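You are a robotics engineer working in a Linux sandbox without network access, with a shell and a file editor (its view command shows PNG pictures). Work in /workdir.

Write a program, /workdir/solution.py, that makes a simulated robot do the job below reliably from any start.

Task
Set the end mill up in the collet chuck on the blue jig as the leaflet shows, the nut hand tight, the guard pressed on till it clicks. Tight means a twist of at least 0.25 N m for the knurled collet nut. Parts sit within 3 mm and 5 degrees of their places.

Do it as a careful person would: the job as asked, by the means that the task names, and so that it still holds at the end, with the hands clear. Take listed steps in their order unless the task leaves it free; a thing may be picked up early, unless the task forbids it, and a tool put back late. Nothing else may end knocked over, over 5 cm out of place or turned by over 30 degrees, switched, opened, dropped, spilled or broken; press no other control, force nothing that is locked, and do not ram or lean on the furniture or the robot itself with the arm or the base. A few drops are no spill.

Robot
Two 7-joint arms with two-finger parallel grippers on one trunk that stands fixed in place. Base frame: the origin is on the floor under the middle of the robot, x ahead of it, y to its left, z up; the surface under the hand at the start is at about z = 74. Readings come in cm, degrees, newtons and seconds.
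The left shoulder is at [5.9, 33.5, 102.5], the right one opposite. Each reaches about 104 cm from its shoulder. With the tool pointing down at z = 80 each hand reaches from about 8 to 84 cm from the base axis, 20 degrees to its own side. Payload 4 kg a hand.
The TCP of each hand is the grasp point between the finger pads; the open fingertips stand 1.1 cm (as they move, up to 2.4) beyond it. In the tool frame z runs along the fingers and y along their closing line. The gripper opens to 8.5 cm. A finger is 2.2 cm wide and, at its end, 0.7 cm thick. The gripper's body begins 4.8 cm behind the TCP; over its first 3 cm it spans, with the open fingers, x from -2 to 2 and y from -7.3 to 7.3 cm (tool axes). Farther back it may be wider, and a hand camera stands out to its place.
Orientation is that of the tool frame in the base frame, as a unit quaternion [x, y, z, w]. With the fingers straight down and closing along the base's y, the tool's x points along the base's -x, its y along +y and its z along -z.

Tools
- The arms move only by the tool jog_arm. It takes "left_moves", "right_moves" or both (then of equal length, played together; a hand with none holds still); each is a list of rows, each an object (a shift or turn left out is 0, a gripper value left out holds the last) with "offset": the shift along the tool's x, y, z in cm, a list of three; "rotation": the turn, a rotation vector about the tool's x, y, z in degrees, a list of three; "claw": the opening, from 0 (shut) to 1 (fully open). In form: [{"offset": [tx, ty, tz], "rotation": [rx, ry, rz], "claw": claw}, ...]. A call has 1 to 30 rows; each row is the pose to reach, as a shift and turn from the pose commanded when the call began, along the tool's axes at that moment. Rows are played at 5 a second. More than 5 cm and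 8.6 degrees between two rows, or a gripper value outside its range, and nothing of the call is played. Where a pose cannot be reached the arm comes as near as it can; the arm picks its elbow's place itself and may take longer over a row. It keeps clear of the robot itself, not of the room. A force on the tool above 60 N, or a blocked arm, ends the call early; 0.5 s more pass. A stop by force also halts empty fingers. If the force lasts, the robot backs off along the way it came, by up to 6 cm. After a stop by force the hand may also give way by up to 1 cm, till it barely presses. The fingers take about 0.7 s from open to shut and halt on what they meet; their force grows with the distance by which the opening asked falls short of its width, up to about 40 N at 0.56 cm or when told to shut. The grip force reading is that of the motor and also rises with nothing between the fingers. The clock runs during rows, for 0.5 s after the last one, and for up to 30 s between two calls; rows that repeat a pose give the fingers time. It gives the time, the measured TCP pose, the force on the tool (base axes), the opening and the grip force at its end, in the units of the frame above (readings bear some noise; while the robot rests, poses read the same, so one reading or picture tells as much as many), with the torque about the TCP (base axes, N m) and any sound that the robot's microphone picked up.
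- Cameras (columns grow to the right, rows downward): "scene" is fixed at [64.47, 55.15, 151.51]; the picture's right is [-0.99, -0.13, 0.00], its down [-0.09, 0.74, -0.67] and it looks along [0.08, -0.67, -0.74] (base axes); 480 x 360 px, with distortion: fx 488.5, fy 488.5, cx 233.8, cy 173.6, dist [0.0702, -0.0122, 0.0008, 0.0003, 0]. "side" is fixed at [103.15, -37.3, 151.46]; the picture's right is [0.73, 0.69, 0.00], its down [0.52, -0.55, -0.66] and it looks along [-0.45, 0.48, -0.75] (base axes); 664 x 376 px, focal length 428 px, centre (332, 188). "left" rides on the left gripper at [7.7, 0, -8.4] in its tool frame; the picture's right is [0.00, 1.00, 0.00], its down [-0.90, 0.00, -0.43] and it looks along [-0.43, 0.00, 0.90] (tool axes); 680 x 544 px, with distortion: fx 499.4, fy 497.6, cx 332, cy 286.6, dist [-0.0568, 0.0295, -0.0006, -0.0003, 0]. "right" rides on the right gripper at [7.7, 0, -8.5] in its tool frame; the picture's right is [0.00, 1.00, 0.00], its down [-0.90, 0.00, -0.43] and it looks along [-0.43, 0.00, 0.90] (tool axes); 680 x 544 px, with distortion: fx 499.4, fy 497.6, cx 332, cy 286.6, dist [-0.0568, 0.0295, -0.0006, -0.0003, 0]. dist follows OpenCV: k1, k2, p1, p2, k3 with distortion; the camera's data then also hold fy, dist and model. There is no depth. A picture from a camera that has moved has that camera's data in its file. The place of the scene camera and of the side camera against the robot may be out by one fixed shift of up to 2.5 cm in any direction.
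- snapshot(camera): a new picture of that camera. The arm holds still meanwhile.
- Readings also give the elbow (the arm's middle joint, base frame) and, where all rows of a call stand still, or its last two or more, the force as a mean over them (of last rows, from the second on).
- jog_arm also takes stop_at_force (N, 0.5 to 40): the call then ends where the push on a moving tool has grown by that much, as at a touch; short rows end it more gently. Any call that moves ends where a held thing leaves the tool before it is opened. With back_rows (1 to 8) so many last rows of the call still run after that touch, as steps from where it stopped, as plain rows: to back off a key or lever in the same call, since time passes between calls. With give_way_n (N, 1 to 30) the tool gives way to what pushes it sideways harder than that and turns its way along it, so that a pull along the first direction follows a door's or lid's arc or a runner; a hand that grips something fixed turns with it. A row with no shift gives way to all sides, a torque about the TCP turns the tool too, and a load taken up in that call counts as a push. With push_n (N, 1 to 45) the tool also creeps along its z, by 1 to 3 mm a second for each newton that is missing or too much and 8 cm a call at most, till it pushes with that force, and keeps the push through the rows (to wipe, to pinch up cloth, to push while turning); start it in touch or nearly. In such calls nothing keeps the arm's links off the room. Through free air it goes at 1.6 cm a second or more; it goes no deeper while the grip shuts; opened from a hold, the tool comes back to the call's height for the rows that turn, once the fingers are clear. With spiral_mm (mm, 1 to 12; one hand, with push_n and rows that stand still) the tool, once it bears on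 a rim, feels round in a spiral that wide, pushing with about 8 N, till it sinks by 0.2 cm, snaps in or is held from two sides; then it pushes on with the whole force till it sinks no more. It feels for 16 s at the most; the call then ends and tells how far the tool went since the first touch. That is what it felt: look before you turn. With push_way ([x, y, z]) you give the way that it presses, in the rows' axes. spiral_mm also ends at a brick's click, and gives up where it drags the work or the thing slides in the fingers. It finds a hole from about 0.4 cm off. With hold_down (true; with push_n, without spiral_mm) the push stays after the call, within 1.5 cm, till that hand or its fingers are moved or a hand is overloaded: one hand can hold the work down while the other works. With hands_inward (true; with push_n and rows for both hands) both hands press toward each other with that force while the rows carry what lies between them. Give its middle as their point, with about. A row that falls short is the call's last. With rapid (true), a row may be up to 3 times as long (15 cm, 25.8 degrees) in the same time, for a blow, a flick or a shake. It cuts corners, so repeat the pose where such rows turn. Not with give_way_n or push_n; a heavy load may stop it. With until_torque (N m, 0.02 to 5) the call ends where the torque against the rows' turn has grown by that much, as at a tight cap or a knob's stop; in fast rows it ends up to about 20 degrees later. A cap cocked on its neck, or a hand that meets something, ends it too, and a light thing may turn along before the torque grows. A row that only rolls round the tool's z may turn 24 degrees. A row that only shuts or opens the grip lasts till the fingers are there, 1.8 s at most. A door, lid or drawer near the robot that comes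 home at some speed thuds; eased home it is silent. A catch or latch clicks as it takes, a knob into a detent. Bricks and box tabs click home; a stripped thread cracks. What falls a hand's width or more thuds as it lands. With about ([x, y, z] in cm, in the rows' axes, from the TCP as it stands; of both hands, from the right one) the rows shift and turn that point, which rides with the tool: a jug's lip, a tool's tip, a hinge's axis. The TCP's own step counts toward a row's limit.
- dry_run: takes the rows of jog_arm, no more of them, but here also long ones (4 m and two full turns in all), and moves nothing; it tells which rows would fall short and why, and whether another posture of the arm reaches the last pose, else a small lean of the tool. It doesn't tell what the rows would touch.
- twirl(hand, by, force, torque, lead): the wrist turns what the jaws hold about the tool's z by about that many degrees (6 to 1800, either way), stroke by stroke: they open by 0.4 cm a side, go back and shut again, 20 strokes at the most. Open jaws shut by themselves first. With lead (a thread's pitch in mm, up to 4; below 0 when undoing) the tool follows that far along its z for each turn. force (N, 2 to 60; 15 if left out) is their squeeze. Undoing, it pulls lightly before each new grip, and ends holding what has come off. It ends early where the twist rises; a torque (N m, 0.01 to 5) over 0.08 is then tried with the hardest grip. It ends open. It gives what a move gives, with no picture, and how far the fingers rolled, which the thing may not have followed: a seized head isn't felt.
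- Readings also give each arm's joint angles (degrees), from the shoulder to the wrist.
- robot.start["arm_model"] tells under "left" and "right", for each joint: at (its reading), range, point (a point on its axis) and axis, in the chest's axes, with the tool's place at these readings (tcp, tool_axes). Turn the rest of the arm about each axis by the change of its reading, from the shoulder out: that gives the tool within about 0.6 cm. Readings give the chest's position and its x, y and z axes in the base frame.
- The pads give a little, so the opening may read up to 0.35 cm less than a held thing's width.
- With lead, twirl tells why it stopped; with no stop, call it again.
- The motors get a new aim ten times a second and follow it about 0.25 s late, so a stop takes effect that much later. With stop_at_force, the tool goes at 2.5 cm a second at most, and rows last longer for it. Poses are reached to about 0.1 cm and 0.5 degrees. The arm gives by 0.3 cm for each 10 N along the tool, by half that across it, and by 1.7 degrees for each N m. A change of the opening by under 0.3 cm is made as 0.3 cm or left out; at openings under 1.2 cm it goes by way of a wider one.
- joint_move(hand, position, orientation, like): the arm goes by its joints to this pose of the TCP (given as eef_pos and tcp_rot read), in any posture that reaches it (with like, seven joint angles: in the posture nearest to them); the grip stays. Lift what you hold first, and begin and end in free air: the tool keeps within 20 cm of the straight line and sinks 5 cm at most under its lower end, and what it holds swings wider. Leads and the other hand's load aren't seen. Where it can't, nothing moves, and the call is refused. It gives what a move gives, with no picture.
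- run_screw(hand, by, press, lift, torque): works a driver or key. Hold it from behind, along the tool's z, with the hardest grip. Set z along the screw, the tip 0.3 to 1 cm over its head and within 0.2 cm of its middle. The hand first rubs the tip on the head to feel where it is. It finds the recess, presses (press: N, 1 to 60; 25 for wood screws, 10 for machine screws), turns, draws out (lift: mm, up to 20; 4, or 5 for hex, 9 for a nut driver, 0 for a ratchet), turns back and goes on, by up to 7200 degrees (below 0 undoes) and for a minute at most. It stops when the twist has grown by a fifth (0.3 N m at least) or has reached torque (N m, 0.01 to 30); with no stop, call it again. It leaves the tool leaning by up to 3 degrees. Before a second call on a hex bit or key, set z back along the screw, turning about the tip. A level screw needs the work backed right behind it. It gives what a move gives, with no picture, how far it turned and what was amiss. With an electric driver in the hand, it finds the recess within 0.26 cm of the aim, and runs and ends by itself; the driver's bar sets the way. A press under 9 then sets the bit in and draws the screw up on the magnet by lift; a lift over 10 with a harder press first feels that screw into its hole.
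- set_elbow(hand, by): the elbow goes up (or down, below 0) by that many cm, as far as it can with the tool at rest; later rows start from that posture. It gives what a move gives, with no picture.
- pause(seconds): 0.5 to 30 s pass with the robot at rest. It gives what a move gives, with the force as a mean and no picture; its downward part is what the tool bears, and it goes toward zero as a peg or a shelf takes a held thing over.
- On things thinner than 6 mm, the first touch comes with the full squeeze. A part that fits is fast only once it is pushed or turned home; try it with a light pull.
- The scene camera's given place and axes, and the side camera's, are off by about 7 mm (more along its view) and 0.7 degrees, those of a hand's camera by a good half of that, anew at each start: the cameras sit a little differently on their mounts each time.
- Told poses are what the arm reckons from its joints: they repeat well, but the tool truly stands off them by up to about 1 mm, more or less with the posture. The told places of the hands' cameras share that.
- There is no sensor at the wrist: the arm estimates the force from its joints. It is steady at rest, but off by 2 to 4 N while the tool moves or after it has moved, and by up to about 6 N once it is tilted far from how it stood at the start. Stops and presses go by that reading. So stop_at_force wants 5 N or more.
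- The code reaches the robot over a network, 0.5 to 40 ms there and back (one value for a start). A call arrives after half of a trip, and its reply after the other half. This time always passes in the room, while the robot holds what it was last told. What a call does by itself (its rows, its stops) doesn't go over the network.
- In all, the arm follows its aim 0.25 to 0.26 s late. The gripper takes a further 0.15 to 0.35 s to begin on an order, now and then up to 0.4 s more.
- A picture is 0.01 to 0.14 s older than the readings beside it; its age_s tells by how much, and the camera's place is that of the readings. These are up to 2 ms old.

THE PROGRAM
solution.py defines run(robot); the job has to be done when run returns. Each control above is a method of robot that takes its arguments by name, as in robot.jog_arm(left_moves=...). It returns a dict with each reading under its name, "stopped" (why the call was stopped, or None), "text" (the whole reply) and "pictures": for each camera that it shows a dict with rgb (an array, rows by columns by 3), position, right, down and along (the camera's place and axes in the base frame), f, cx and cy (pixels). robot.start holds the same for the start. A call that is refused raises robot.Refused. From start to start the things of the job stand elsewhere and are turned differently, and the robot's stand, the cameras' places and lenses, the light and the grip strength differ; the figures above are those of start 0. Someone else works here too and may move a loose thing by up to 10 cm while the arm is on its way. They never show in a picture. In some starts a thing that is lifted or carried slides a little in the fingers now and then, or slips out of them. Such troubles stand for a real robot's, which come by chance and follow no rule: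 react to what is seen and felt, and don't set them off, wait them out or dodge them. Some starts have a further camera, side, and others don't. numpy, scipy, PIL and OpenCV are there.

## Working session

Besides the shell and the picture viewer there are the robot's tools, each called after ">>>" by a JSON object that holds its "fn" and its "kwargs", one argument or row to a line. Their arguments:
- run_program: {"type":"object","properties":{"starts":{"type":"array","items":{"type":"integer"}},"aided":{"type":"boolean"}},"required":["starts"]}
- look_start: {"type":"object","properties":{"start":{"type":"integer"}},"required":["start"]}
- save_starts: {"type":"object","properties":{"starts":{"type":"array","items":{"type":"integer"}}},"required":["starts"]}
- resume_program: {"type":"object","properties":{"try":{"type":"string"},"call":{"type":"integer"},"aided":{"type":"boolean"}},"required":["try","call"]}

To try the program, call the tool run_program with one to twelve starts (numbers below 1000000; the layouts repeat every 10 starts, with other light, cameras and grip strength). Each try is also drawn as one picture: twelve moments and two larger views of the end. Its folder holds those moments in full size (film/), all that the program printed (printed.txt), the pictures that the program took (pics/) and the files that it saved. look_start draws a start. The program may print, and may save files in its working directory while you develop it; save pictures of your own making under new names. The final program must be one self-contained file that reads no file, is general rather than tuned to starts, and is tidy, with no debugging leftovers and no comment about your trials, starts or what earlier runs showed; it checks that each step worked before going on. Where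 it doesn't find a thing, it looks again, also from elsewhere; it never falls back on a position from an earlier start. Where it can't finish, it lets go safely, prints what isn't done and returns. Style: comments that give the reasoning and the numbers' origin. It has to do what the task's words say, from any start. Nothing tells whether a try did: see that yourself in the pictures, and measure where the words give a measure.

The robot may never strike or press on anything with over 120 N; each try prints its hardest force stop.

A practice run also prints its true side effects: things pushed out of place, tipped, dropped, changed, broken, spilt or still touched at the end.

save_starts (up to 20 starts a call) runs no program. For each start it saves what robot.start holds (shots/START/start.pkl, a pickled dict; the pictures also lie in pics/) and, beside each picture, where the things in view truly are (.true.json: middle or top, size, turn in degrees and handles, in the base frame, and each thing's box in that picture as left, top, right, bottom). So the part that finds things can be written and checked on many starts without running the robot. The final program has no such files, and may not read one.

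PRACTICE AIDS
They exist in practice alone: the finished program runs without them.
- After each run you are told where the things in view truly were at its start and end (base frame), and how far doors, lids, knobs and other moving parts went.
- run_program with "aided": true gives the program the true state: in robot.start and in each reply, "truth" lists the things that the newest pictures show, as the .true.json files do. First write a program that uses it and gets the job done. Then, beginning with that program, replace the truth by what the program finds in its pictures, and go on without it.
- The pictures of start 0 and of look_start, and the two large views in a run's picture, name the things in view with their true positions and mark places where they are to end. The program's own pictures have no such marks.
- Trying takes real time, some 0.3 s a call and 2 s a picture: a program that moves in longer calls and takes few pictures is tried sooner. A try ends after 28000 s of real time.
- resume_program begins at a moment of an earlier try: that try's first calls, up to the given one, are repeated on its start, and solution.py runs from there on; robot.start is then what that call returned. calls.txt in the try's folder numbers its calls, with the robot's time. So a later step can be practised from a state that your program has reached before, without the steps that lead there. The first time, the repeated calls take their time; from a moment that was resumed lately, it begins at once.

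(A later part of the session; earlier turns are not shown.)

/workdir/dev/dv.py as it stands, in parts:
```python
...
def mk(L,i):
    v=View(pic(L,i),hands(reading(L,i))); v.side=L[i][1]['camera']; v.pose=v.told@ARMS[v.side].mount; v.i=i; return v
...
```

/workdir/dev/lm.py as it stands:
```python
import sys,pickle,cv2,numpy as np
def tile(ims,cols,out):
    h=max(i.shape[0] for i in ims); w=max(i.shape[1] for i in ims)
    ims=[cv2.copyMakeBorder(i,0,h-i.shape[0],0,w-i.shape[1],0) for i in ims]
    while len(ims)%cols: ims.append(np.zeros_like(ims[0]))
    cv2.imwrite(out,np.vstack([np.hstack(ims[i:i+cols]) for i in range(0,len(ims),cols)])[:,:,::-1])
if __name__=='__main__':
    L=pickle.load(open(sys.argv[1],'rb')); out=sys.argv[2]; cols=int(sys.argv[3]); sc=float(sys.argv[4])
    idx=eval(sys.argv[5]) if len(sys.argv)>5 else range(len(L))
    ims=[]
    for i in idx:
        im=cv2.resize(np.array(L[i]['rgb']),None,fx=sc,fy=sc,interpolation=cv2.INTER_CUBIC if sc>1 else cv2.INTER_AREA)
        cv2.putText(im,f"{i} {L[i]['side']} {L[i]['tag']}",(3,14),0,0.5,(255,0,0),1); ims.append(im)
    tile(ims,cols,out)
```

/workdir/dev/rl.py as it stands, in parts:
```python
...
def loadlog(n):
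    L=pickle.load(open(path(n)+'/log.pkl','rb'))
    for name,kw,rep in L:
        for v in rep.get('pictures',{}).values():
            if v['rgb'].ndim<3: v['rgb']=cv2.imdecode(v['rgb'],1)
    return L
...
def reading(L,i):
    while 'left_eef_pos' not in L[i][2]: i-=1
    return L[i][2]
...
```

```bash
cd /workdir && cat src/50_arm.py src/60_job.py
```

```text
# --------------------------------------------------------------------------- the arms

CAMERA = np.array([7.7, 0, -8.45])      # a hand's camera in its tool frame, and the way it looks
GAZE = unit(np.array([-0.43, 0, 0.90]))
OPEN = 8.5


def viewpoint(target, distance, axes):
    """The tool pose with these axes at which the hand's camera looks at target from that distance."""
    return frame(target - axes @ (CAMERA + distance * GAZE), axes)


class Arm:
    def __init__(self, rig, side):
        self.rig, self.side = rig, side
        self.outward = 1 if side == "left" else -1      # the sign of y on this arm's side
        self.mount = np.eye(4)                          # how the camera sits off its told place
        model = rig.reading["arm_model"][side]
        points = np.array(model["point"], float)
        self.shoulder = points[1] + rig.reading["chest position"]
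        self.limits = np.array(model["range"], float)
        self.signs = np.array([-self.outward, 1, self.outward, 1, self.outward, 1, self.outward])
        self.upper, self.fore, self.hand = np.linalg.norm(
            np.diff([points[1], points[3], points[5], model["tcp"]], axis=0), axis=1)

    def read(self, name):
        return np.array(self.rig.reading[f"{self.side}_{name}"], float)

    @property
    def pose(self):
        return frame(self.read("eef_pos"), Rotation.from_quat(self.read("tcp_rot")).as_matrix())

    @property
    def gap(self):
        return float(self.read("finger_gap"))

    def posture(self, pose, near=None):
        """Joint angles that reach a tool pose, and how awkward they are (inf: out of reach).

        With all joints at zero the arm points straight up, the tool's x backward, and the axes are
        z y z y z y z; the arms' angles are mirror images. So shoulder and wrist are Euler angles,
        and the elbow is free on a circle about the line between them.
        """
        wrist = pose[:3, 3] - self.hand * pose[:3, 2] - self.shoulder
        span = np.linalg.norm(wrist)
        cosine = (span ** 2 - self.upper ** 2 - self.fore ** 2) / (2 * self.upper * self.fore)
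        if abs(cosine) > 0.96:                          # all but stretched, or folded
            return None, np.inf
        bend, way = np.degrees(np.arccos(cosine)), wrist / span
        along = (span ** 2 + self.upper ** 2 - self.fore ** 2) / (2 * span)
        swivel = np.arange(-10, 100, 5.0)               # from elbow on top to elbow out at the side
        top = unit(UP - way[2] * way) * np.sqrt(self.upper ** 2 - along ** 2)
        elbows = along * way + Rotation.from_rotvec(np.outer(-self.outward * swivel, way), degrees=True).apply(top)
        z, y = unit(elbows), unit(np.cross(elbows, wrist))
        upper = Rotation.from_matrix(np.stack([np.cross(y, z), y, z], -1))
        hand = (upper * Rotation.from_euler("y", bend, degrees=True)).inv() * Rotation.from_matrix(
            pose[:3, :3] * [-1, -1, 1])
        angles = np.c_[upper.as_euler("ZYZ", degrees=True), np.full(len(swivel), bend),
                       hand.as_euler("ZYZ", degrees=True)]
        flipped = angles * [1, 1, 1, 1, 1, -1, 1] + [0, 0, 0, 0, 180, 0, 180]
        angles = wrap(np.vstack([angles, flipped])) * self.signs
        room = np.minimum(angles - self.limits[:, 0], self.limits[:, 1] - angles).min(1)
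        sideways = np.tile(self.outward * (elbows[:, 1] + self.shoulder[1]), 2)
        cost = (((np.tile(swivel, 2) - 30) / 30) ** 2 + (angles[:, 4] / 120) ** 2
                + (np.maximum(35 - abs(angles[:, 5]), 0) / 12) ** 2     # a straight wrist jams
                + (np.maximum(30 - room, 0) / 12) ** 2)
        if near is not None:
            cost += (abs(angles - near).max(1) / 100) ** 2
        # A wall stands at the table's end, so the elbows stay as far in as they are at the start.
        cost[(room < 6) | (sideways > 44) | (sideways < 20)] = np.inf
        return angles[cost.argmin()], cost.min()

    def reached(self, joints):
        """The tool pose at these joint angles, within about a cm."""
        angles = joints * self.signs
        upper = Rotation.from_euler("ZYZ", angles[:3], degrees=True).as_matrix()
        fore = upper @ rotation([0, angles[3], 0])
        hand = fore @ Rotation.from_euler("ZYZ", angles[4:], degrees=True).as_matrix()
        return frame(self.shoulder + self.upper * upper[:, 2] + self.fore * fore[:, 2] + self.hand * hand[:, 2],
                     hand * [-1, -1, 1])

    def route(self, start, goal, skin, obstacles, joints=None):
        """The lowest clear way up from start, across, and down to goal, or None.

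        Across is a straight line or, given the joints at the start, an even turn of all joints.
        Gives the two upper corners and the joints at the second.
        """
        for height in np.arange(min(start[2, 3], goal[2, 3]), TABLE + 42, 1.5):
            first, last = (shifted(end, max(height - end[2, 3], 0) * UP) for end in (start, goal))
            (leaving, cost), shares = self.posture(first, joints), np.linspace(0, 1, 15)
            arriving, more = self.posture(last, leaving)
            if not np.isfinite(more) or not np.isfinite(cost) and height > start[2, 3]:
                continue
            way = [between(first, last, share) for share in shares]
            if joints is not None:
                leaving = leaving if height > start[2, 3] else joints
                straight, way = way, [self.reached(leaving + share * (arriving - leaving)) for share in shares]
                # joint_move refuses ways that sink 5 cm or stray 20 cm.
                if (min(pose[2, 3] for pose in way) < min(first[2, 3], last[2, 3]) - 3.5
                        or max(apart(*pair)[0] for pair in zip(way, straight)) > 17):
                    continue
            if clearance(np.vstack([apply(pose, skin) for pose in way]), obstacles) > (1.5 if joints is None else 4):
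                return first, last, arriving
        return None

    def travel(self, goal, obstacles, load=None):
        """Takes the hand, with a load (a Body in the tool frame), over the obstacles to a pose."""
        skin = hand_shape(round(self.gap, 1)).skin
        if load is not None:
            skin = np.vstack([skin, apply(load.pose, load.shape.skin)])
        distance, angle = apart(self.pose, goal)
        # Jogs go straight but let the elbow drift, so they serve for carrying and for short ways.
        if angle < (70 if load else 15) and (load or distance < 12):
            route = self.route(self.pose, goal, skin, obstacles)
            if route:
                return all(self.arrive(corner) for corner in (*route[:2], goal))
        hub = np.array([56, 22 * self.outward, TABLE + 34])
        hubs = [frame(hub, tool_axes(-15 * self.outward, 20, under)) for under in (False, True)]
        for stops in ([], hubs[:1], hubs[1:], hubs, hubs[::-1]):
            if self.swings([*stops, goal], skin, obstacles):
                return apart(self.pose, goal)[0] < 0.6
        raise Trouble(f"the {self.side} arm finds no way to {np.round(goal[:3, 3])}")

    def swings(self, stops, skin, obstacles):
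        """Goes through the stops by the joints, if there is a clear way through all of them."""
        pose, joints, legs = self.pose, self.read("joint angles"), []
        for stop in stops:
            legs.append(self.route(pose, stop, skin, obstacles, joints))
            if legs[-1] is None:
                return False
            pose, joints = stop, legs[-1][2]
        for stop, (first, last, joints) in zip(stops, legs):
            if not self.arrive(first):
                break
            try:
                self.rig.call("joint_move", hand=self.side, position=last[:3, 3].tolist(), like=joints.tolist(),
                              orientation=Rotation.from_matrix(last[:3, :3]).as_quat().tolist())
            except self.rig.robot.Refused:
                return False
            if self.rig.reading["stopped"] or not self.arrive(stop):
                break
        return True

    def arrive(self, pose):
        """Goes straight to a pose unless it is there already; tells whether it got there."""
        distance, angle = apart(self.pose, pose)
        return distance < 0.25 and angle < 1.5 or not self.move(pose)["stopped"]

    def play(self, poses, gaps=None, **options):
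        """One jog through absolute poses."""
        rows = []
        for pose, gap in zip(poses, gaps or itertools.repeat(None)):
            step = inverse(self.pose) @ pose
            rows.append({"offset": step[:3, 3].tolist(), "rotation": turn_of(step[:3, :3]).tolist()})
            if gap is not None:
                rows[-1]["claw"] = float(np.clip(gap / OPEN, 0, 1))
        return self.rig.call("jog_arm", **{f"{self.side}_moves": rows}, **options)

    def move(self, pose, step=3.0, gap=None, **options):
        """Goes straight to a pose in rows of step cm; gives the reply of the last call."""
        while True:
            distance, angle = apart(self.pose, pose)
            count = int(max(distance / step, angle / 7)) + 1
            poses = [between(self.pose, pose, (row + 1) / count) for row in range(min(count, 30))]
            reply = self.play(poses, [gap] * len(poses), **options)
            if count <= 30 or reply["stopped"] or apart(self.pose, poses[-1])[0] > 1:
                return reply

    def open(self, gap):
        return self.rig.call("jog_arm", **{f"{self.side}_moves": [{"claw": float(np.clip(gap / OPEN, 0, 1))}] * 3})

    def look(self):
        picture = self.rig.robot.snapshot(camera=self.side)["pictures"][self.side]
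        view = View(picture, [Body(hand_shape(round(arm.gap, 1)), arm.pose) for arm in self.rig.arms])
        view.pose = view.told @ self.mount
        return view


class Rig:
    """The robot with its latest readings."""

    def __init__(self, robot):
        self.robot, self.reading = robot, robot.start
        self.arms = self.left, self.right = Arm(self, "left"), Arm(self, "right")

    def call(self, name, **arguments):
        self.reading = getattr(self.robot, name)(**arguments)
        return self.reading


# --------------------------------------------------------------------------- the job

# width: what the jaws close on; depth: how far below its top the fingertips take it; seat: its top
# when in place, over the jig's foot; into: the thing whose top it has to find; rack and slot: where
# it is kept, and the place of its top there.
Part = namedtuple("Part", "name shape length width depth seat into rack slot")
PARTS = [Part("holder", HOLDER, 12.3, 3.0, 2.4, 14.0, "jig", "stand", (0, 0, 14.0)),
         Part("collet", COLLET, 3.8, 2.0, 1.3, 15.0, "holder", "block", (-6, 0, 5.2)),
         Part("mill", MILL, 8.9, 1.0, 3.5, 20.1, "collet", "block", (0, 0, 9.3)),
         Part("nut", NUT, 2.6, 4.2, 2.0, 15.85, "mill", None, None),
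         Part("guard", GUARD, 3.6, 1.8, 1.8, 20.5, "mill", "block", (6, 0, 5.0))]
LOOKOUTS = [(68, 17), (68, -17), (58, 30), (58, -30), (78, 30), (78, -30), (56, 0), (78, 0)]
SEEN = 0.45
TILT = 25


def note(*words):
    pass


class Job:
    def __init__(self, robot):
        self.rig = Rig(robot)
        # Until the things are found, all that could stand on the table counts as in the way.
        self.things = {"unknown": Body(Shape([Box((45, -55, 0), (95, 55, 14))], spacing=9), frame(TABLE * UP))}
        self.placed = []

    def others(self, *names):
        return [body for name, body in self.things.items() if name not in names]

    def other_arm(self, arm):
        return self.rig.right if arm is self.rig.left else self.rig.left

    def arm_for(self, place):
        return self.rig.left if place[1] > 0 else self.rig.right

    def go(self, arm, pose, load=None):
        other = self.other_arm(arm)
        if not arm.travel(pose, self.others() + [Body(hand_shape(round(other.gap, 1)), other.pose)], load):
            raise Trouble(f"the {arm.side} arm was stopped on its way")

    def park(self, arm):
        if arm.outward * arm.pose[1, 3] < 18:
            self.go(arm, frame((60, 22 * arm.outward, TABLE + 28), tool_axes(-10 * arm.outward, TILT, arm.pose[2, 0] < 0)))

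    # ----------------------------------------------------------------------- finding

    def find_jig(self):
        for x, y in LOOKOUTS:
            arm = self.arm_for((x, y))
            self.park(self.other_arm(arm))
            self.go(arm, viewpoint(np.array([x, y, TABLE]), 42, tool_axes(-10 * arm.outward, 0, True)))
            view = arm.look()
            red, _, blue = view.rgb.transpose(2, 0, 1)
            pose, score = spot(view, JIG, blobs(view, blue > 1.35 * red, TABLE + 4, 50, 400), 180, [])
            note("jig", score, pose)
            if score > 0.55:
                return pose
        raise Trouble("the jig is not to be seen")

    def calibrate(self):
        jig = self.find_jig()
        views = []
        for arm in self.rig.arms:
            self.park(self.other_arm(arm))
            looks = [(40, 20, 5, True), (24, 30, 20, True), (20, 30, 25, False), (26, -5, 45, False), (36, 65, 30, False)]
            for distance, heading, tilt, under in looks:
                self.go(arm, viewpoint(jig[:3, 3] + 7 * UP, distance, tool_axes(-heading * arm.outward, tilt, under)))
                views.append((arm, arm.look()))
        jig, fits = calibrate(views, jig)
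        note("calibrated", np.array(fits), jig, *[np.r_[a.mount[:3, 3], turn_of(a.mount[:3, :3])] for a in self.rig.arms])
        if np.median(fits) < 0.6:
            raise Trouble("the cameras do not agree on where the jig is")
        self.things["jig"] = Body(JIG, jig)

    def survey(self, place):
        """Looks down on a place of the table and notes the racks and parts that show there."""
        arm = self.arm_for(place)
        self.park(self.other_arm(arm))
        self.go(arm, viewpoint(np.r_[place[:2], TABLE], 37, tool_axes(-10 * arm.outward, 28)))
        if arm.gap < OPEN - 0.3:
            arm.open(OPEN)
        view = arm.look()
        fixed = [self.things[name] for name in ["jig"] + self.placed]
        light = view.rgb.sum(2) / np.median(view.rgb.sum(2))
        warmth = view.rgb[..., 0] / (view.rgb[..., 2] + 1)
        grey = warmth < 0.78 * np.median(warmth)
        racks = [("stand", STAND, blobs(view, light < 0.55, TABLE + 1, 50, 260), 90),
                 ("block", BLOCK, blobs(view, grey & (light > 0.8), TABLE + 2.6, 45, 150), 180)]
        found = []
        for name, shape, places, period in racks:
            pose, score = spot(view, shape, places, period, fixed)
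            note(name, len(places), score, pose)
            if score > SEEN:
                self.things[name] = Body(shape, pose)
                found.append(name)
        waiting = [part for part in PARTS if part.name not in self.placed]
        if "block" in found:
            self.orient_block(view, [part for part in waiting if part.rack == "block"])
        for part in waiting:
            if part.rack in found:
                pose, score = self.in_rack(view, part)
            elif part.rack is None:
                pose, score = None, 0
                for middle in blobs(view, light < 0.4, TABLE + 2, 7, 35):
                    start, _ = search([view], NUT, [frame(np.r_[middle[:2], TABLE + 2.6])], grid((level(0), 1.5, 0.1), (level(90), 1.5, 0.1)), fixed)
                    pose, score = max((pose, score), refine([view], Body(NUT, start), fixed, FLAT), key=lambda f: f[1])
            else:
                continue
            note(part.name, score, pose)
            if score > SEEN:
                self.things[part.name] = Body(part.shape, pose)
                found.append(part.name)
        return found

    def orient_block(self, view, parts):
        """The block looks the same from both ends; the parts in it tell them apart."""
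        pose = self.things["block"].pose
        ways = [pose, turned(pose, 180 * UP, pose[:3, 3])]
        ends = [view.project(apply(way, (6, 0, 4.5))) for way in ways]
        redness = [np.divide(*cv2.getRectSubPix(view.rgb, (9, 9), (end.real, end.imag)).mean((0, 1))[:2]) for end in ends]
        self.things["block"] = Body(BLOCK, ways[int(np.argmax(redness))])

    def in_rack(self, view, part):
        others = self.others("unknown", part.name)
        start = self.things[part.rack].pose @ frame(part.slot)
        pose, _ = search([view], part.shape, [start], grid((level(0), 0.3, 0.05), (level(90), 0.3, 0.05)), others)
        if part.name == "holder":
            pose, _ = search([view], part.shape, [pose @ frame(axes=rotation(turn * UP)) for turn in range(0, 180, 2)], grid(), others)
        return refine([view], Body(part.shape, pose), others, [0.1, 0.1, 0.05, 1, 1, 3])

    def find(self, part):
        known = [self.things[name].pose[:2, 3] + [0, 6] for name in (part.name, part.rack) if name in self.things]
        for place in known[:1] + LOOKOUTS:
            if part.name in self.survey(np.array(place, float)):
                return self.things[part.name].pose
        raise Trouble(f"the {part.name} is not to be seen")

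    # ----------------------------------------------------------------------- picking

    def seat(self, part):
        return self.things["jig"].pose @ frame(part.seat * UP)

    def plan_grip(self, arm, part, pose):
        """The tool pose that takes the part with the most room and the easiest postures."""
        skin, others = hand_shape(part.width + 1.8).skin, self.others(part.name)
        plans = []
        for heading, tilt in itertools.product(range(-90, 91, 5), (TILT, TILT - 7, TILT + 10)):
            axes = tool_axes(heading, tilt)
            grip = frame(pose[:3, 3] - part.depth * UP - axes @ (-0.5, 0, finger_reach(part.width)), axes)
            cost = arm.posture(grip)[1] + arm.posture(shifted(grip, 12 * UP))[1] + ((tilt - TILT) / 7) ** 2
            if part.name == "holder":
                cost += self.plan_seat(arm, part, inverse(grip) @ pose)[1]
            else:
                cost += ((heading + 25 * arm.outward) / 50) ** 2
            if np.isfinite(cost):
                room = clearance(np.vstack([apply(shifted(grip, rise * UP), skin) for rise in (0, 1.5, 3)]), others, False)
                if room > 0.2:
                    plans.append((cost + 3 / room, grip, room))
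        if not plans:
            raise Trouble(f"there is no room to take the {part.name}")
        best = min(plans, key=lambda plan: plan[0])
        note("grip", best[0], best[2], heading_of(best[1][:3, 2]), best[1])
        return best[1]

    def plan_seat(self, arm, part, held):
        """The heading of the part in its seat that suits the arm best: the part's pose, and the cost."""
        plans = []
        for turn in (0, 180) if part.name == "holder" else range(0, 360, 10):
            seat = self.seat(part) @ frame(axes=rotation(turn * UP))
            tool = seat @ inverse(held)
            cost = arm.posture(tool)[1] + arm.posture(shifted(tool, 8 * UP))[1]
            plans.append((seat, cost + (wrap(heading_of(tool[:3, 2]) + 25 * arm.outward) / 30) ** 2))
        return min(plans, key=lambda plan: plan[1])

    def close_look(self, arm, part):
        """Checks from close by that the part is still where it was, and measures it anew."""
        view = arm.look()
        before = self.things[part.name].pose
        if part.rack:
            rack = self.things[part.rack]
            others = self.others(part.rack)
            pose, _ = search([view], rack.shape, [rack.pose], grid((level(0), 0.5, 0.1), (level(90), 0.5, 0.1)), others)
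            pose, score = refine([view], Body(rack.shape, pose), others, FLAT)
            note("near", part.rack, score, pose)
            if score < SEEN:
                raise Trouble(f"the {part.rack} is no longer where it was")
            self.things[part.rack] = Body(rack.shape, pose)
            pose, score = self.in_rack(view, part)
        else:
            others = self.others(part.name)
            pose, _ = search([view], part.shape, [before], grid((level(0), 0.5, 0.1), (level(90), 0.5, 0.1)), others)
            pose, score = refine([view], Body(part.shape, pose), others, FLAT)
            if score < SEEN:
                raise Trouble(f"the {part.name} is no longer where it was")
        note("near", part.name, score, pose)
        self.things[part.name] = Body(part.shape, pose)
        return pose

    def pick(self, arm, part):
        """Takes the part and lifts it clear; gives its pose in the tool frame."""
        grip = self.plan_grip(arm, part, self.things[part.name].pose)
        self.go(arm, shifted(grip, (part.depth + 6) * UP))
        pose = self.close_look(arm, part)
        grip = self.plan_grip(arm, part, pose)
        arm.open(part.width + 1.8)
        arm.move(shifted(grip, (part.depth + 1) * UP), stop_at_force=10)
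        if arm.move(grip, stop_at_force=8)["stopped"]:
            raise Trouble(f"the hand touched something on its way to the {part.name}")
        arm.look()
        arm.open(0)
        note("gap", arm.gap)
        if abs(arm.gap - part.width) > 0.3:
            raise Trouble(f"the jaws missed the {part.name}")
        held = inverse(arm.pose) @ pose
        held[1, 3] = 0
        del self.things[part.name]
        rim = {"stand": 8.8, "block": 2.6, None: 0}[part.rack]
        arm.move(shifted(arm.pose, (TABLE + rim + 2 + part.length - pose[2, 3]) * UP), step=2)
        self.check_hold(arm, part)
        return held

    def check_hold(self, arm, part):
        if arm.gap < part.width - 0.4:
            raise Trouble(f"the {part.name} slipped out of the fingers")

    # ----------------------------------------------------------------------- placing

    def watch(self, arm, height):
        """Sets the arm's camera beside the chuck, looking at it almost level."""
        axes = tool_axes(-80 * arm.outward, 50, True)
        self.go(arm, viewpoint(self.things["jig"].pose[:3, 3] + height * UP, 25, axes))
        if arm.gap < OPEN - 0.3:
            arm.open(OPEN)

    def sight(self, arm, part, held):
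        """Measures how the part lies in the fingers, from both hands' cameras."""
        views = [arm.look(), self.other_arm(arm).look()]
        tool, pose = arm.pose, arm.pose @ held
        pads = apply(tool, (0, 0, finger_reach(part.width) - 1))
        across = np.cross(tool[:3, 1], pose[:3, 2])
        poses = [turned(pose, turn * tool[:3, 1], pads) for turn in steps(12, 1.5)]
        shifts = grid((pose[:3, 2], 1.2, 0.1), (across, 0.6, 0.1), (tool[:3, 1], 0.15, 0.075))
        pose, _ = search(views, part.shape, poses, shifts, self.others())
        pose, score = refine(views, Body(part.shape, pose), self.others(), [0.2, 0.2, 0.2, 1.5, 1.5, 3], pads)
        note("held", part.name, score, pose, apply(pose, -part.length * UP), apply(arm.pose @ held, -part.length * UP))
        return inverse(tool) @ pose

    def insert(self, arm, part, held):
        mouth = self.things[part.into].pose[:3, 3] + (9.8 * UP if part.into == "jig" else 0)
        load = lambda: Body(part.shape, held)
        seat, _ = self.plan_seat(arm, part, held)
        hover = frame(mouth + (part.length + 1.5) * UP, seat[:3, :3])
        self.go(arm, hover @ inverse(held), load())
        for _ in range(3):
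            self.check_hold(arm, part)
            held = self.sight(arm, part, held)
            goal = hover @ inverse(held)
            distance, angle = apart(arm.pose, goal)
            arm.move(goal)
            if distance < 0.2 and angle < 2:
                break
        reply = arm.move(shifted(seat, -0.1 * UP) @ inverse(held), step=0.4, stop_at_force=16 if part.name in ("guard", "holder") else 7)
        note("inserted", (arm.pose @ held), reply["stopped"], arm.read("ft_force"))
        arm.look(), self.other_arm(arm).look()
        arm.open(part.width + 1.8)
        top = max(self.things[name].pose[2, 3] for name in ["jig"] + self.placed)
        arm.move(shifted(arm.pose, (max(top, seat[2, 3]) + 5 - arm.pose[2, 3]) * UP))
        arm.open(OPEN)

    def inspect(self, arm, part):
        views = [arm.look(), self.other_arm(arm).look()]
        others = self.others(part.name)
        pose, _ = search(views, part.shape, [self.seat(part)], grid((level(0), 0.3, 0.075), (level(90), 0.3, 0.075), (UP, 1.2, 0.1)), others)
        pose, score = refine(views, Body(part.shape, pose), others, [0.1, 0.1, 0.2, 1.5, 1.5, 3])
        note("seated", part.name, score, pose)
        self.things[part.name] = Body(part.shape, pose)
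        self.placed.append(part.name)

    def tighten(self, arm, part):
        centre = self.things["holder"].pose[:3, 3]
        def grip(heading, sink=0.0):
            axes = tool_axes(heading, 28)
            return frame(np.r_[centre[:2], self.seat(part)[2, 3] - 0.3 - 1.8 - sink] - axes @ (-0.5, 0, finger_reach(part.width)), axes)
        first = 45 - 30 * arm.outward
        self.park(self.other_arm(arm))
        self.go(arm, shifted(grip(first - 45), 9 * UP))
        arm.open(5.6)
        arm.move(grip(first - 45), stop_at_force=8)
        stops = 0
        for stroke in range(24):
            now = heading_of(arm.pose[:3, 2])
            back = [grip(h) for h in np.linspace(now, first, int(abs(first - now) / 8) + 2)]
            arm.play([back[0]] * 3 + back[1:] + [back[-1]] * 4, [5.6] * (len(back) + 2) + [0] * 4)
            rest = arm.read("moment")[2]
            reply = arm.play([grip(first - 6 * k, 0.004 * k) for k in range(1, 16)], until_torque=0.45)
            note("stroke", stroke, reply["stopped"], heading_of(arm.pose[:3, 2]), rest, arm.read("moment"), arm.read("ft_force"), arm.gap, arm.read("elbow"))
            stops = stops + 1 if reply["stopped"] else 0
            if stops == 3:
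                break
        arm.open(5.6)
        arm.move(shifted(arm.pose, 10 * UP))
        self.watch(self.other_arm(arm), 18)
        self.go(arm, shifted(grip(first - 45), 10 * UP))
        arm.open(OPEN)
        self.placed.remove("nut")
        self.inspect(arm, part)
        self.placed.remove("mill")
        self.inspect(arm, PARTS[2])

    def install(self, part):
        for attempt in range(3):
            try:
                pose = self.find(part)
                arm = self.arm_for(pose[:3, 3])
                self.watch(self.other_arm(arm), 18)
                held = self.pick(arm, part)
                self.insert(arm, part, held)
                self.inspect(arm, part)
                return arm
            except Trouble as trouble:
                print(trouble)
                arm.open(part.width + 1.8)
                arm.move(shifted(arm.pose, 8 * UP))
        raise Trouble("gave up")


def run(robot):
    job = Job(robot)
    try:
        job.calibrate()
        for place in LOOKOUTS[:2]:
            job.survey(np.array(place, float))
        del job.things["unknown"]
        for part in PARTS:
            arm = job.install(part)
            if part.name == "nut":
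                job.tighten(arm, part)
        for arm in job.rig.arms:
            job.park(arm)
    except Trouble as trouble:
        print(trouble)
```

```bash
cd /workdir && cat dev/hook.py dev/rl.py dev/dv.py py; nproc; free -g; ls runs shots | head -80
```

```text
# ---- development hook (not part of the final program)
import pickle, traceback
np.set_printoptions(suppress=True, precision=2, linewidth=200)
class Tap:
    def __init__(s, robot):
        s._r = robot; s.Refused = robot.Refused; s.start = robot.start; s.log = [('start', {}, robot.start)]; s.truth = {}
        s._t(robot.start)
    def _t(s, rep):
        T = rep.get('truth')
        if T:
            for t in (T['things'] if isinstance(T, dict) else T): s.truth[t['name'].split()[-1]] = t
    def __getattr__(s, name):
        def f(**kw):
            try: rep = getattr(s._r, name)(**kw)
            except s.Refused as e:
                s.log.append((name, kw, {'refused': str(e)})); print('   >> REFUSED', name, e); raise
            s.log.append((name, kw, rep)); s._t(rep)
            extra = [l.split('; the commanded')[0] for l in rep['text'].split('\n') if l and not l.startswith(('left_', 'right_', 'time_s', 'chest', 'left joints', 'right joints', 'stops so far'))]
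            if extra and name != 'snapshot': print('   >>', len(s.log) - 1, extra)
            return rep
        return f
    def save(s):
        out = []
        for n, kw, rep in s.log:
            rep = dict(rep)
            if n == 'snapshot' or n == 'start':
                rep['pictures'] = {k: dict(v, rgb=cv2.imencode('.png', np.asarray(v['rgb']))[1]) for k, v in rep['pictures'].items()}
            out.append((n, kw, rep))
        pickle.dump(out, open('log.pkl', 'wb'))
import time as _time
_t0 = _time.time()
def note(*w):
    def f(x):
        if isinstance(x, np.ndarray) and x.shape == (4, 4):
            return f"@{x[:3,3]} yaw {heading_of(x[:3,0]):.1f} axis {np.degrees(x[:2,2]).round(1) if x[2,2] > .9 else x[:3,2]}"
        return f"{x:.2f}" if isinstance(x, (float, np.floating)) else str(x)
    T = [TAP.truth[k] for k in w[:2] if isinstance(k, str) and k in TAP.truth]
    print(f"[{len(TAP.log)-1} {_time.time()-_t0:.0f}s]", *map(f, w), *[f"  T {t['centre']} {t['yaw']} {t['tilt']} {t['foot_top_z']}" for t in T], flush=True)
_run = run
def run(robot):
    global TAP
    TAP = Tap(robot)
    try: _run(TAP)
    finally: TAP.save()
"""replay-log helpers"""
import sys,pickle,glob; sys.path[:0]=['/workdir','/workdir/dev']
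import numpy as np, cv2
from lm import tile
np.set_printoptions(suppress=True,precision=2,linewidth=200)
def path(n): return glob.glob(f'/workdir/runs/{int(n):03d}_*')[0] if str(n).isdigit() else n
def loadlog(n):
    L=pickle.load(open(path(n)+'/log.pkl','rb'))
    for name,kw,rep in L:
        for v in rep.get('pictures',{}).values():
            if v['rgb'].ndim<3: v['rgb']=cv2.imdecode(v['rgb'],1)
    return L
def pic(L,i): return next(iter(L[i][2]['pictures'].values()))
def reading(L,i):
    while 'left_eef_pos' not in L[i][2]: i-=1
    return L[i][2]
def truth(L,i): return {t['name'].split()[-1]:t for t in L[i][2].get('truth',[])}
if __name__=='__main__':
    L=loadlog(sys.argv[1]); idx=eval(sys.argv[4]) if len(sys.argv)>4 else range(len(L)); sc=float(sys.argv[3]); ims=[]
    for i in idx:
        if i>=len(L) or L[i][0]!='snapshot': continue
        im=cv2.resize(pic(L,i)['rgb'],None,fx=sc,fy=sc,interpolation=cv2.INTER_CUBIC if sc>1 else cv2.INTER_AREA)
        cv2.putText(im,f"{i} {L[i][1]['camera']}",(3,14),0,0.5,(255,0,0),1); ims.append(im)
    tile(ims,int(sys.argv[2]),'/tmp/a.png')
"""offline views + overlays"""
from rl import *
from lib import *
import lib,time
class FA:
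    def __init__(s,side): s.side=side; s.mount=np.eye(4)
ARMS={'left':FA('left'),'right':FA('right')}
def hands(r): return [Body(hand_shape(round(r[s+'_finger_gap'],1)),frame(r[s+'_eef_pos'],Rotation.from_quat(r[s+'_tcp_rot']).as_matrix())) for s in('left','right')]
def mk(L,i):
    v=View(pic(L,i),hands(reading(L,i))); v.side=L[i][1]['camera']; v.pose=v.told@ARMS[v.side].mount; v.i=i; return v
def overlay(v,bodies,others=(),size=None,sc=3,mid=None,text=''):
    P=[v.outline(b,[o for o in list(others)+list(bodies) if o is not b]) for b in bodies]
    px=np.concatenate([v.project(p[0]) for p in P]); nm=np.concatenate([p[1] for p in P]); ag=v.agreement(px,nm)
    if mid is None: mid=(px.real.min()+px.real.max())/2+1j*(px.imag.min()+px.imag.max())/2 if len(px) else 340+270j
    if size is None: size=max(np.ptp(px.real),np.ptp(px.imag))+30 if len(px) else 400; sc=480/size
    W=int(size*sc); M=np.array([[sc,0,W/2-sc*mid.real],[0,sc,W/2-sc*mid.imag]])
    im=cv2.warpAffine(v.rgb,M,(W,W),flags=cv2.INTER_CUBIC); im=np.clip(255*(np.maximum(im,0)/255)**.75,0,255).astype(np.uint8)
    for p,a in zip(px,ag):
        q=M@[p.real,p.imag,1]; cv2.circle(im,(int(q[0]*16),int(q[1]*16)),16,(0,255,0) if a>.4 else (255,0,0),-1,cv2.LINE_AA,4)
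    if getattr(v,'pose')[2,1]>0.3: im=im[::-1,::-1].copy()
    cv2.putText(im,f"{getattr(v,'i','')} {text}",(3,14),0,0.5,(255,255,0),1); return im
def showmount():
    for a in ARMS.values(): print(a.side,a.mount[:3,3],turn_of(a.mount[:3,:3]))
#!/bin/bash
cd /workdir; PYTHONPATH=$PYTHONPATH:/workdir/dev:/workdir OMP_NUM_THREADS=1 OPENBLAS_NUM_THREADS=1 exec python3 "$@"
2
               total        used        free      shared  buff/cache   available
Mem:               3           0           3           0           0           3
Swap:              0           0           0
runs:
002_start0
003_start0
004_start0
005_start0
006_start0
006_start4
007_start0
008_start10
009_start10
010_start10
011_start10
012_start10
013_start0
014_start0
015_start4
016_start10

shots:
0
1
10
11
12
13
14
15
16
17
18
19
2
3
4
5
6
7
8
9
```

```bash
cd /workdir && ls runs/016_start10 && cat runs/016_start10/printed.txt | cut -c1-220 | head -120; ls shots/0 shots/0/pics
```

```text
calls.txt
film
film.png
log.pkl
pics
printed.txt
solution.py
[2 3s] jig 0.77 @[72.69  1.99 73.99] yaw -0.2 axis [ 0. -0.]
[35 71s] calibrated [0.79 0.81 0.81 0.75 0.78 0.81 0.87 0.86 0.84 0.82] @[73.04  1.88 73.86] yaw -0.3 axis [ 0. -0.] [ 0.15 -0.15  0.59 -0.48 -0.35  0.13] [-0.16 -0.01 -0.41  0.4  -0.2  -0.2 ]
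[38 79s] stand 3 0.62 @[74.93 21.12 73.98] yaw 28.9 axis [-0. -0.]   T [74.9, 21.2, 78.4] -61.0 0 [74.0, 82.8]
[38 79s] block 0 0 None   T [69.5, -17.4, 75.3] -83.0 0 [74.0, 76.6]
[38 79s] holder 0.67 @[74.94 21.11 87.96] yaw 120.9 axis [-0.7 -0.3]   T [74.9, 21.2, 81.8] -26.0 0 [75.7, 88.0]
[38 79s] nut 0.45 @[73.1  -2.86 76.6 ] yaw 0.0 axis [-0. -0.]   T [59.6, -6.4, 75.3] -118.0 0 [74.0, 76.6]
[41 84s] stand 2 0.30 @[51.62 -1.74 74.  ] yaw 78.7 axis [-0. -0.]   T [74.9, 21.2, 78.4] -61.0 0 [74.0, 82.8]
[41 84s] block 1 0.93 @[ 69.41 -17.6   73.94] yaw 96.6 axis [ 0. -0.]   T [69.5, -17.4, 75.3] -83.0 0 [74.0, 76.6]
[41 84s] collet 0.75 @[ 68.71 -11.66  79.13] yaw -83.4 axis [0.3 0.2]   T [68.7, -11.5, 77.3] -83.0 0 [75.4, 79.2]
[41 84s] mill 0.29 @[ 69.06 -17.5   83.24] yaw -83.4 axis [-0.1 -0.1]   T [69.5, -17.4, 78.8] -83.0 0 [74.4, 83.3]
[41 84s] nut 0.42 @[72.85  0.26 76.6 ] yaw -0.0 axis [-0.  0.]   T [59.6, -6.4, 75.3] -118.0 0 [74.0, 76.6]
[41 84s] guard 0.70 @[ 70.09 -23.58  78.94] yaw -83.4 axis [0.1 0.1]   T [70.2, -23.4, 77.2] -83.0 0 [75.4, 79.0]
[44 88s] stand 2 0.33 @[65.61 48.09 74.  ] yaw 55.8 axis [-0. -0.]   T [74.9, 21.2, 78.4] -61.0 0 [74.0, 82.8]
[44 88s] block 0 0 None   T [69.5, -17.4, 75.3] -83.0 0 [74.0, 76.6]
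[44 88s] nut 0.40 @[72.47  3.72 76.6 ] yaw -0.0 axis [ 0. -0.]   T [59.6, -6.4, 75.3] -118.0 0 [74.0, 76.6]
[46 92s] stand 3 0.62 @[74.91 21.1  73.99] yaw 28.9 axis [-0. -0.]   T [74.9, 21.2, 78.4] -61.0 0 [74.0, 82.8]
[46 92s] block 0 0 None   T [69.5, -17.4, 75.3] -83.0 0 [74.0, 76.6]
[46 92s] holder 0.66 @[74.94 21.1  87.95] yaw 68.9 axis [-0.8 -0.2]   T [74.9, 21.2, 81.8] -26.0 0 [75.7, 88.0]
[46 92s] nut 0.47 @[73.09 -2.88 76.6 ] yaw 0.0 axis [-0. -0.]   T [59.6, -6.4, 75.3] -118.0 0 [74.0, 76.6]
[47 97s] grip 1.70 2.73 40.00 @[74.49 20.73 87.97] yaw 40.0 axis [ 0.32  0.27 -0.91]
[49 101s] near stand 0.79 @[74.87 21.24 73.94] yaw 29.0 axis [ 0. -0.]   T [74.9, 21.2, 78.4] -61.0 0 [74.0, 82.8]
[49 101s] near holder 0.65 @[74.85 21.22 87.92] yaw 79.0 axis [-0.  -0.4]   T [74.9, 21.2, 81.8] -26.0 0 [75.7, 88.0]
[49 102s] grip 1.70 2.75 50.00 @[74.48 20.78 87.94] yaw 50.0 axis [ 0.27  0.32 -0.91]
[54 111s] gap 2.88
[60 127s] held holder 0.73 @[73.01  1.85 97.37] yaw -0.1 axis [ 0.  -0.1] [73.01  1.88 85.07] [73.07  1.84 85.16]   T [73.0, 1.9, 91.4] -105.0 0 [85.3, 97.6]
[62 135s] inserted @[73.1   1.87 88.66] yaw -0.2 axis [-0.3  0.3] None [-2.5  1.6  8.7]
[69 144s] seated holder 0.67 @[73.03  1.87 88.44] yaw -0.3 axis [-0.5  0.3]   T [73.1, 1.9, 82.7] -105.0 0 [76.5, 88.8]
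[74 154s] stand 3 0.74 @[75.19 21.05 73.99] yaw 28.8 axis [0. 0.]   T [74.7, 21.3, 78.4] -61.0 0 [74.0, 82.8]
[74 154s] block 1 0.92 @[ 69.38 -17.6   73.95] yaw 96.6 axis [ 0. -0.]   T [69.5, -17.4, 75.3] -83.0 0 [74.0, 76.6]
[74 154s] collet 0.74 @[ 68.76 -11.71  79.14] yaw -83.4 axis [-0.3 -0.3]   T [68.7, -11.5, 77.3] -83.0 0 [75.4, 79.2]
[74 154s] mill 0.43 @[ 69.43 -17.71  83.23] yaw -83.4 axis [0.1 0.1]   T [69.5, -17.4, 78.8] -83.0 0 [74.4, 83.3]
[74 154s] nut 0.81 @[59.61 -6.58 76.59] yaw 0.0 axis [ 0. -0.]   T [59.6, -6.4, 75.3] -118.0 0 [74.0, 76.6]
[74 154s] guard 0.65 @[ 70.07 -23.59  78.94] yaw -83.4 axis [ 0.3 -0. ]   T [70.2, -23.4, 77.2] -83.0 0 [75.4, 79.0]
[75 159s] grip 2.96 1.18 30.00 @[ 68.24 -12.01  80.32] yaw 30.0 axis [ 0.37  0.21 -0.91]
[77 162s] near block 0.94 @[ 69.43 -17.69  73.9 ] yaw -83.4 axis [0. 0.]   T [69.5, -17.4, 75.3] -83.0 0 [74.0, 76.6]
[77 162s] near collet 0.84 @[ 68.69 -11.77  79.07] yaw -83.4 axis [-0.1 -0.2]   T [68.7, -11.5, 77.3] -83.0 0 [75.4, 79.2]
[77 163s] grip 3.01 1.16 30.00 @[ 68.17 -12.07  80.25] yaw 30.0 axis [ 0.37  0.21 -0.91]
[82 171s] gap 1.96
[88 181s] held collet 0.69 @[73.02  1.71 93.36] yaw -90.0 axis [-0.6  0.5] [73.06  1.68 89.56] [73.01  1.81 89.82]   T [73.0, 2.0, 91.9] -90.0 0 [90.0, 93.8]
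[91 185s] held collet 0.66 @[72.95  1.86 93.94] yaw -90.4 axis [-0.4 -0.6] [72.97  1.9  90.14] [72.92  1.85 90.06]   T [73.0, 2.2, 92.3] -90.0 1 [90.4, 94.3]
[94 189s] held collet 0.67 @[73.15  1.87 93.67] yaw -90.5 axis [-0.1 -0.2] [73.16  1.88 89.87] [73.16  1.86 89.84]   T [73.2, 2.2, 92.1] -90.0 1 [90.1, 94.0]
   >> 96 ['stopped in row 7 (right hand): the force on the tool changed by as much as was asked']
[96 193s] inserted @[73.08  1.89 92.33] yaw -90.1 axis [-0.4 -0.3] stopped in row 7 (right hand): the force on the tool changed by as much as was asked; the commanded pose now lies on the row's line, as far along as the 
[103 201s] seated collet 0.28 @[72.75  2.01 88.05] yaw -0.3 axis [ 0.1 -0. ]   T [73.2, 1.6, 89.9] -86.0 13 [87.7, 92.0]
[107 214s] stand 2 0.36 @[52.07  3.92 74.  ] yaw 78.8 axis [-0.  0.]   T [74.7, 21.3, 78.4] -61.0 0 [74.0, 82.8]
[107 214s] block 1 0.93 @[ 69.39 -17.63  73.94] yaw 96.6 axis [ 0. -0.]   T [69.5, -17.5, 75.3] -83.0 0 [74.0, 76.6]
[107 214s] mill 0.46 @[ 69.4  -17.65  83.25] yaw -83.4 axis [0.3 0.2]   T [69.5, -17.5, 78.8] -83.0 0 [74.4, 83.3]
[107 214s] nut 0.86 @[59.59 -6.58 76.59] yaw 0.0 axis [ 0. -0.]   T [59.6, -6.4, 75.3] -118.0 0 [74.0, 76.6]
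[107 214s] guard 0.70 @[ 70.08 -23.61  78.94] yaw -83.4 axis [-0.1  0. ]   T [70.2, -23.4, 77.2] -83.0 0 [75.4, 79.0]
[109 225s] grip 1.32 3.02 50.00 @[ 69.   -18.12  82.25] yaw 50.0 axis [ 0.27  0.32 -0.91]
[111 230s] near block 0.95 @[ 69.44 -17.67  73.9 ] yaw -83.4 axis [-0.  0.]   T [69.5, -17.5, 75.3] -83.0 0 [74.0, 76.6]
[111 230s] near mill 0.53 @[ 69.46 -17.69  83.21] yaw -83.4 axis [0.  0.1]   T [69.5, -17.5, 78.8] -83.0 0 [74.4, 83.3]
[111 230s] grip 1.32 3.02 50.00 @[ 69.06 -18.16  82.21] yaw 50.0 axis [ 0.27  0.32 -0.91]
[116 239s] gap 0.99
[122 249s] held mill 0.47 @[72.89  2.03 98.37] yaw -110.5 axis [4.  0.9] [72.26  1.9  89.49] [72.69  2.1  89.55]   T [72.6, 2.3, 94.1] -110.0 4 [89.6, 98.6]
[125 253s] held mill 0.54 @[72.94  2.13 98.42] yaw -109.7 axis [4.4 1.6] [72.26  1.87 89.55] [72.7   2.02 89.46]   T [72.6, 2.3, 94.1] -109.0 4 [89.6, 98.6]
[128 257s] held mill 0.44 @[73.08  2.11 98.48] yaw -110.4 axis [5.2 2.6] [72.28  1.7  89.63] [72.84  2.05 89.6 ]   T [72.7, 2.2, 94.1] -109.0 5 [89.6, 98.6]
   >> 130 ['stopped in row 6 (right hand): the force on the tool changed by as much as was asked']
[130 262s] inserted @[72.96  1.91 97.62] yaw -110.5 axis [-0.3 -0.2] stopped in row 6 (right hand): the force on the tool changed by as much as was asked; the commanded pose now lies on the row's line, as far along as th
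   >> 133 ['heard: thud']
[137 269s] seated mill 0.23 @[73.25  1.66 94.3 ] yaw -0.3 axis [0.8 0. ]   T [78.5, 3.0, 74.5] -6.0 90 [73.8, 75.2]
[141 284s] stand 4 0.77 @[74.68 20.89 74.04] yaw 29.0 axis [ 0. -0.]   T [74.7, 21.3, 78.4] -61.0 0 [74.0, 82.8]
[141 285s] block 2 0.92 @[ 69.34 -17.65  73.99] yaw 96.5 axis [0. 0.]   T [69.4, -17.5, 75.3] -83.0 0 [74.0, 76.6]
[141 285s] nut 0.20 @[44.18 -2.34 76.6 ] yaw -0.0 axis [ 0. -0.]   T [59.6, -6.4, 75.3] -118.0 0 [74.0, 76.6]
[141 285s] guard 0.00 @[ 69.71 -23.91  78.99] yaw -83.5 axis [-0. -0.]   T [70.2, -23.4, 77.2] -83.0 0 [75.4, 79.0]
[144 297s] stand 3 0.80 @[74.73 21.23 74.  ] yaw 29.0 axis [0. 0.]   T [74.7, 21.3, 78.4] -61.0 0 [74.0, 82.8]
[144 297s] block 0 0 None   T [69.4, -17.5, 75.3] -83.0 0 [74.0, 76.6]
[144 297s] nut 0.51 @[76.72 22.24 76.61] yaw -0.0 axis [-0. -0.]   T [59.6, -6.4, 75.3] -118.0 0 [74.0, 76.6]
there is no room to take the nut
[152 319s] stand 3 0.83 @[74.73 21.27 73.96] yaw 29.0 axis [-0. -0.]   T [74.7, 21.3, 78.4] -61.0 0 [74.0, 82.8]
[152 319s] block 0 0 None   T [69.4, -17.5, 75.3] -83.0 0 [74.0, 76.6]
[152 319s] nut 0.54 @[74.59 19.58 76.62] yaw -0.0 axis [0. 0.]   T [59.6, -6.4, 75.3] -118.0 0 [74.0, 76.6]
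there is no room to take the nut
[161 352s] stand 3 0.86 @[74.74 21.27 73.95] yaw 29.0 axis [0. 0.]   T [74.7, 21.3, 78.4] -61.0 0 [74.0, 82.8]
[161 352s] block 0 0 None   T [69.4, -17.5, 75.3] -83.0 0 [74.0, 76.6]
[161 352s] nut 0.66 @[75.13 20.17 76.61] yaw -0.0 axis [-0.  0.]   T [59.6, -6.4, 75.3] -118.0 0 [74.0, 76.6]
there is no room to take the nut
gave up
shots/0:
pics
start.pkl

shots/0/pics:
000_left.json
000_left.png
000_left.true.json
000_right.json
000_right.png
000_right.true.json
000_scene.json
000_scene.png
000_scene.true.json
000_side.json
000_side.png
000_side.true.json
```

View /workdir/start0/pics/000_scene.png

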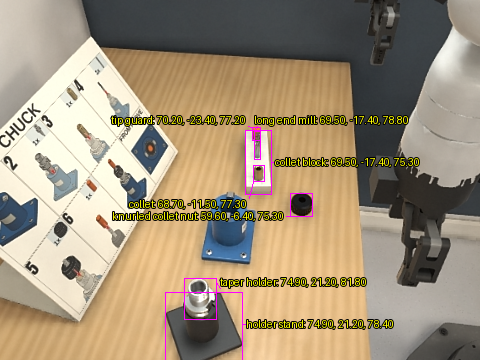

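```bash
cd /workdir && ./py dev/rl.py 16 4 0.6 '[38,41,49,53,59,60,68,69,77,81,87,88]'
```

```text
(no output)
```

View /tmp/a.png

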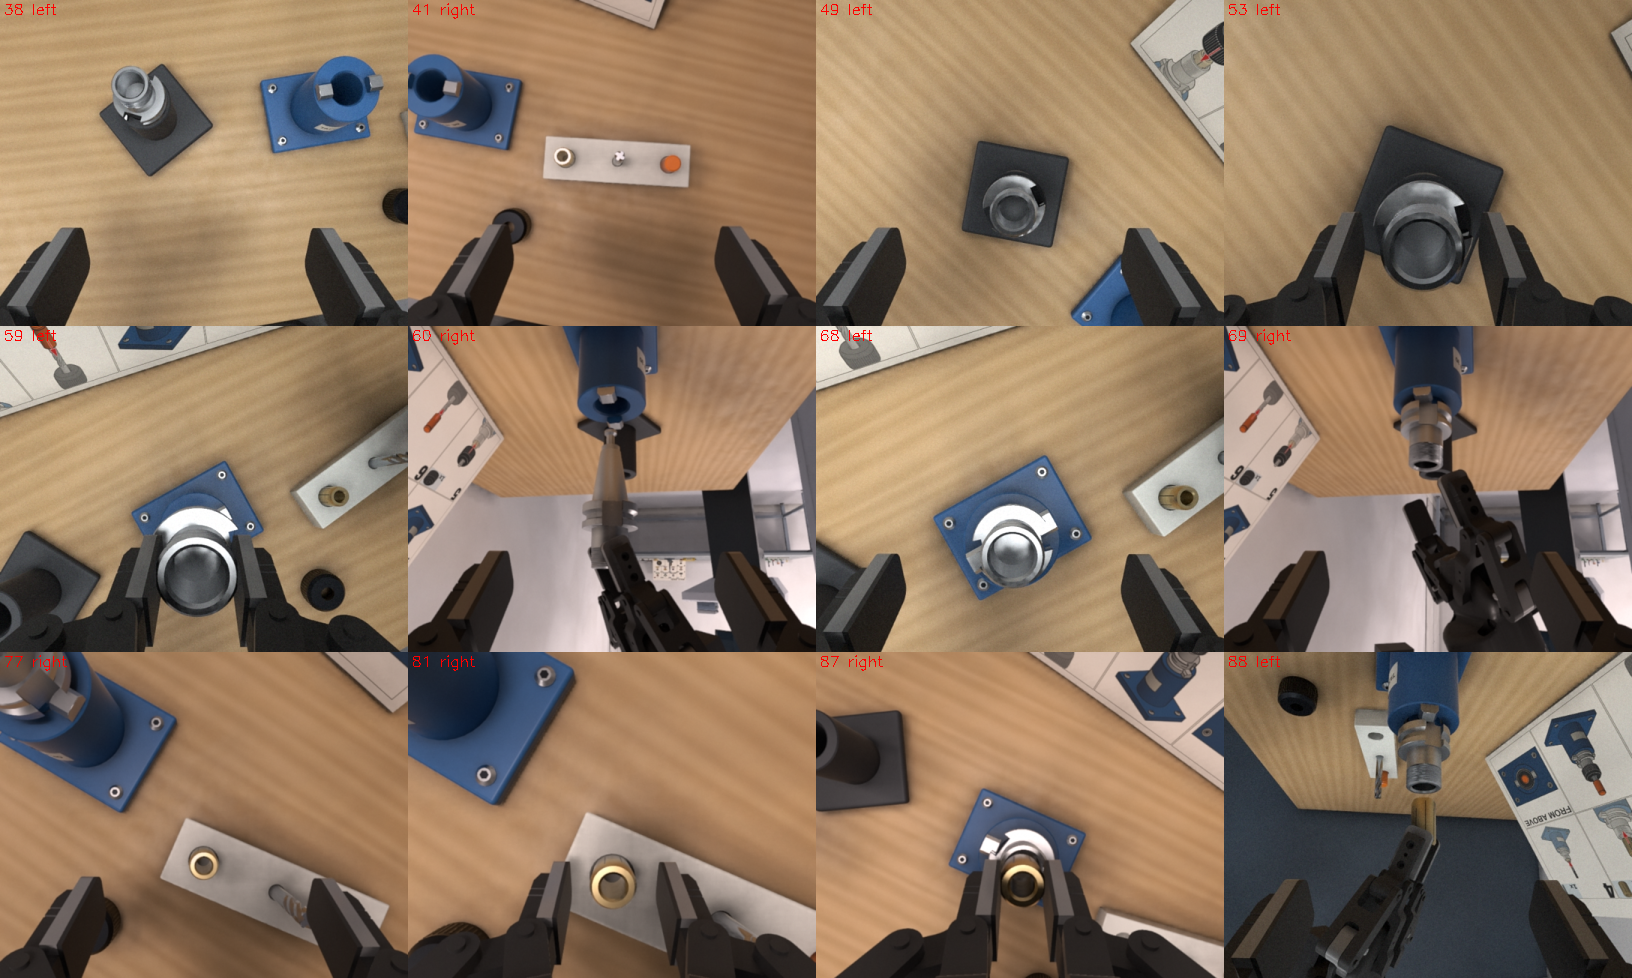

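```bash
cd /workdir
cat > /tmp/f1.py <<'E'
from dv import *
L=loadlog(16)
v=mk(L,4)
print(v.lens, reading(L,4)['left_finger_gap'])
ims=[]
for i in (4,38,21,41):
    v=mk(L,i)
    im=cv2.resize(np.clip(255*(v.rgb[340:544,0:200]/255)**.6,0,255).astype(np.uint8),None,fx=4,fy=4,interpolation=cv2.INTER_CUBIC)
    ims.append(im)
tile(ims[1:3],2,'/tmp/a.png')
E
./py /tmp/f1.py
```

```text
[[499.4   0.  332. ]
 [  0.  497.6 286.6]
 [  0.    0.    1. ]] 8.53
```

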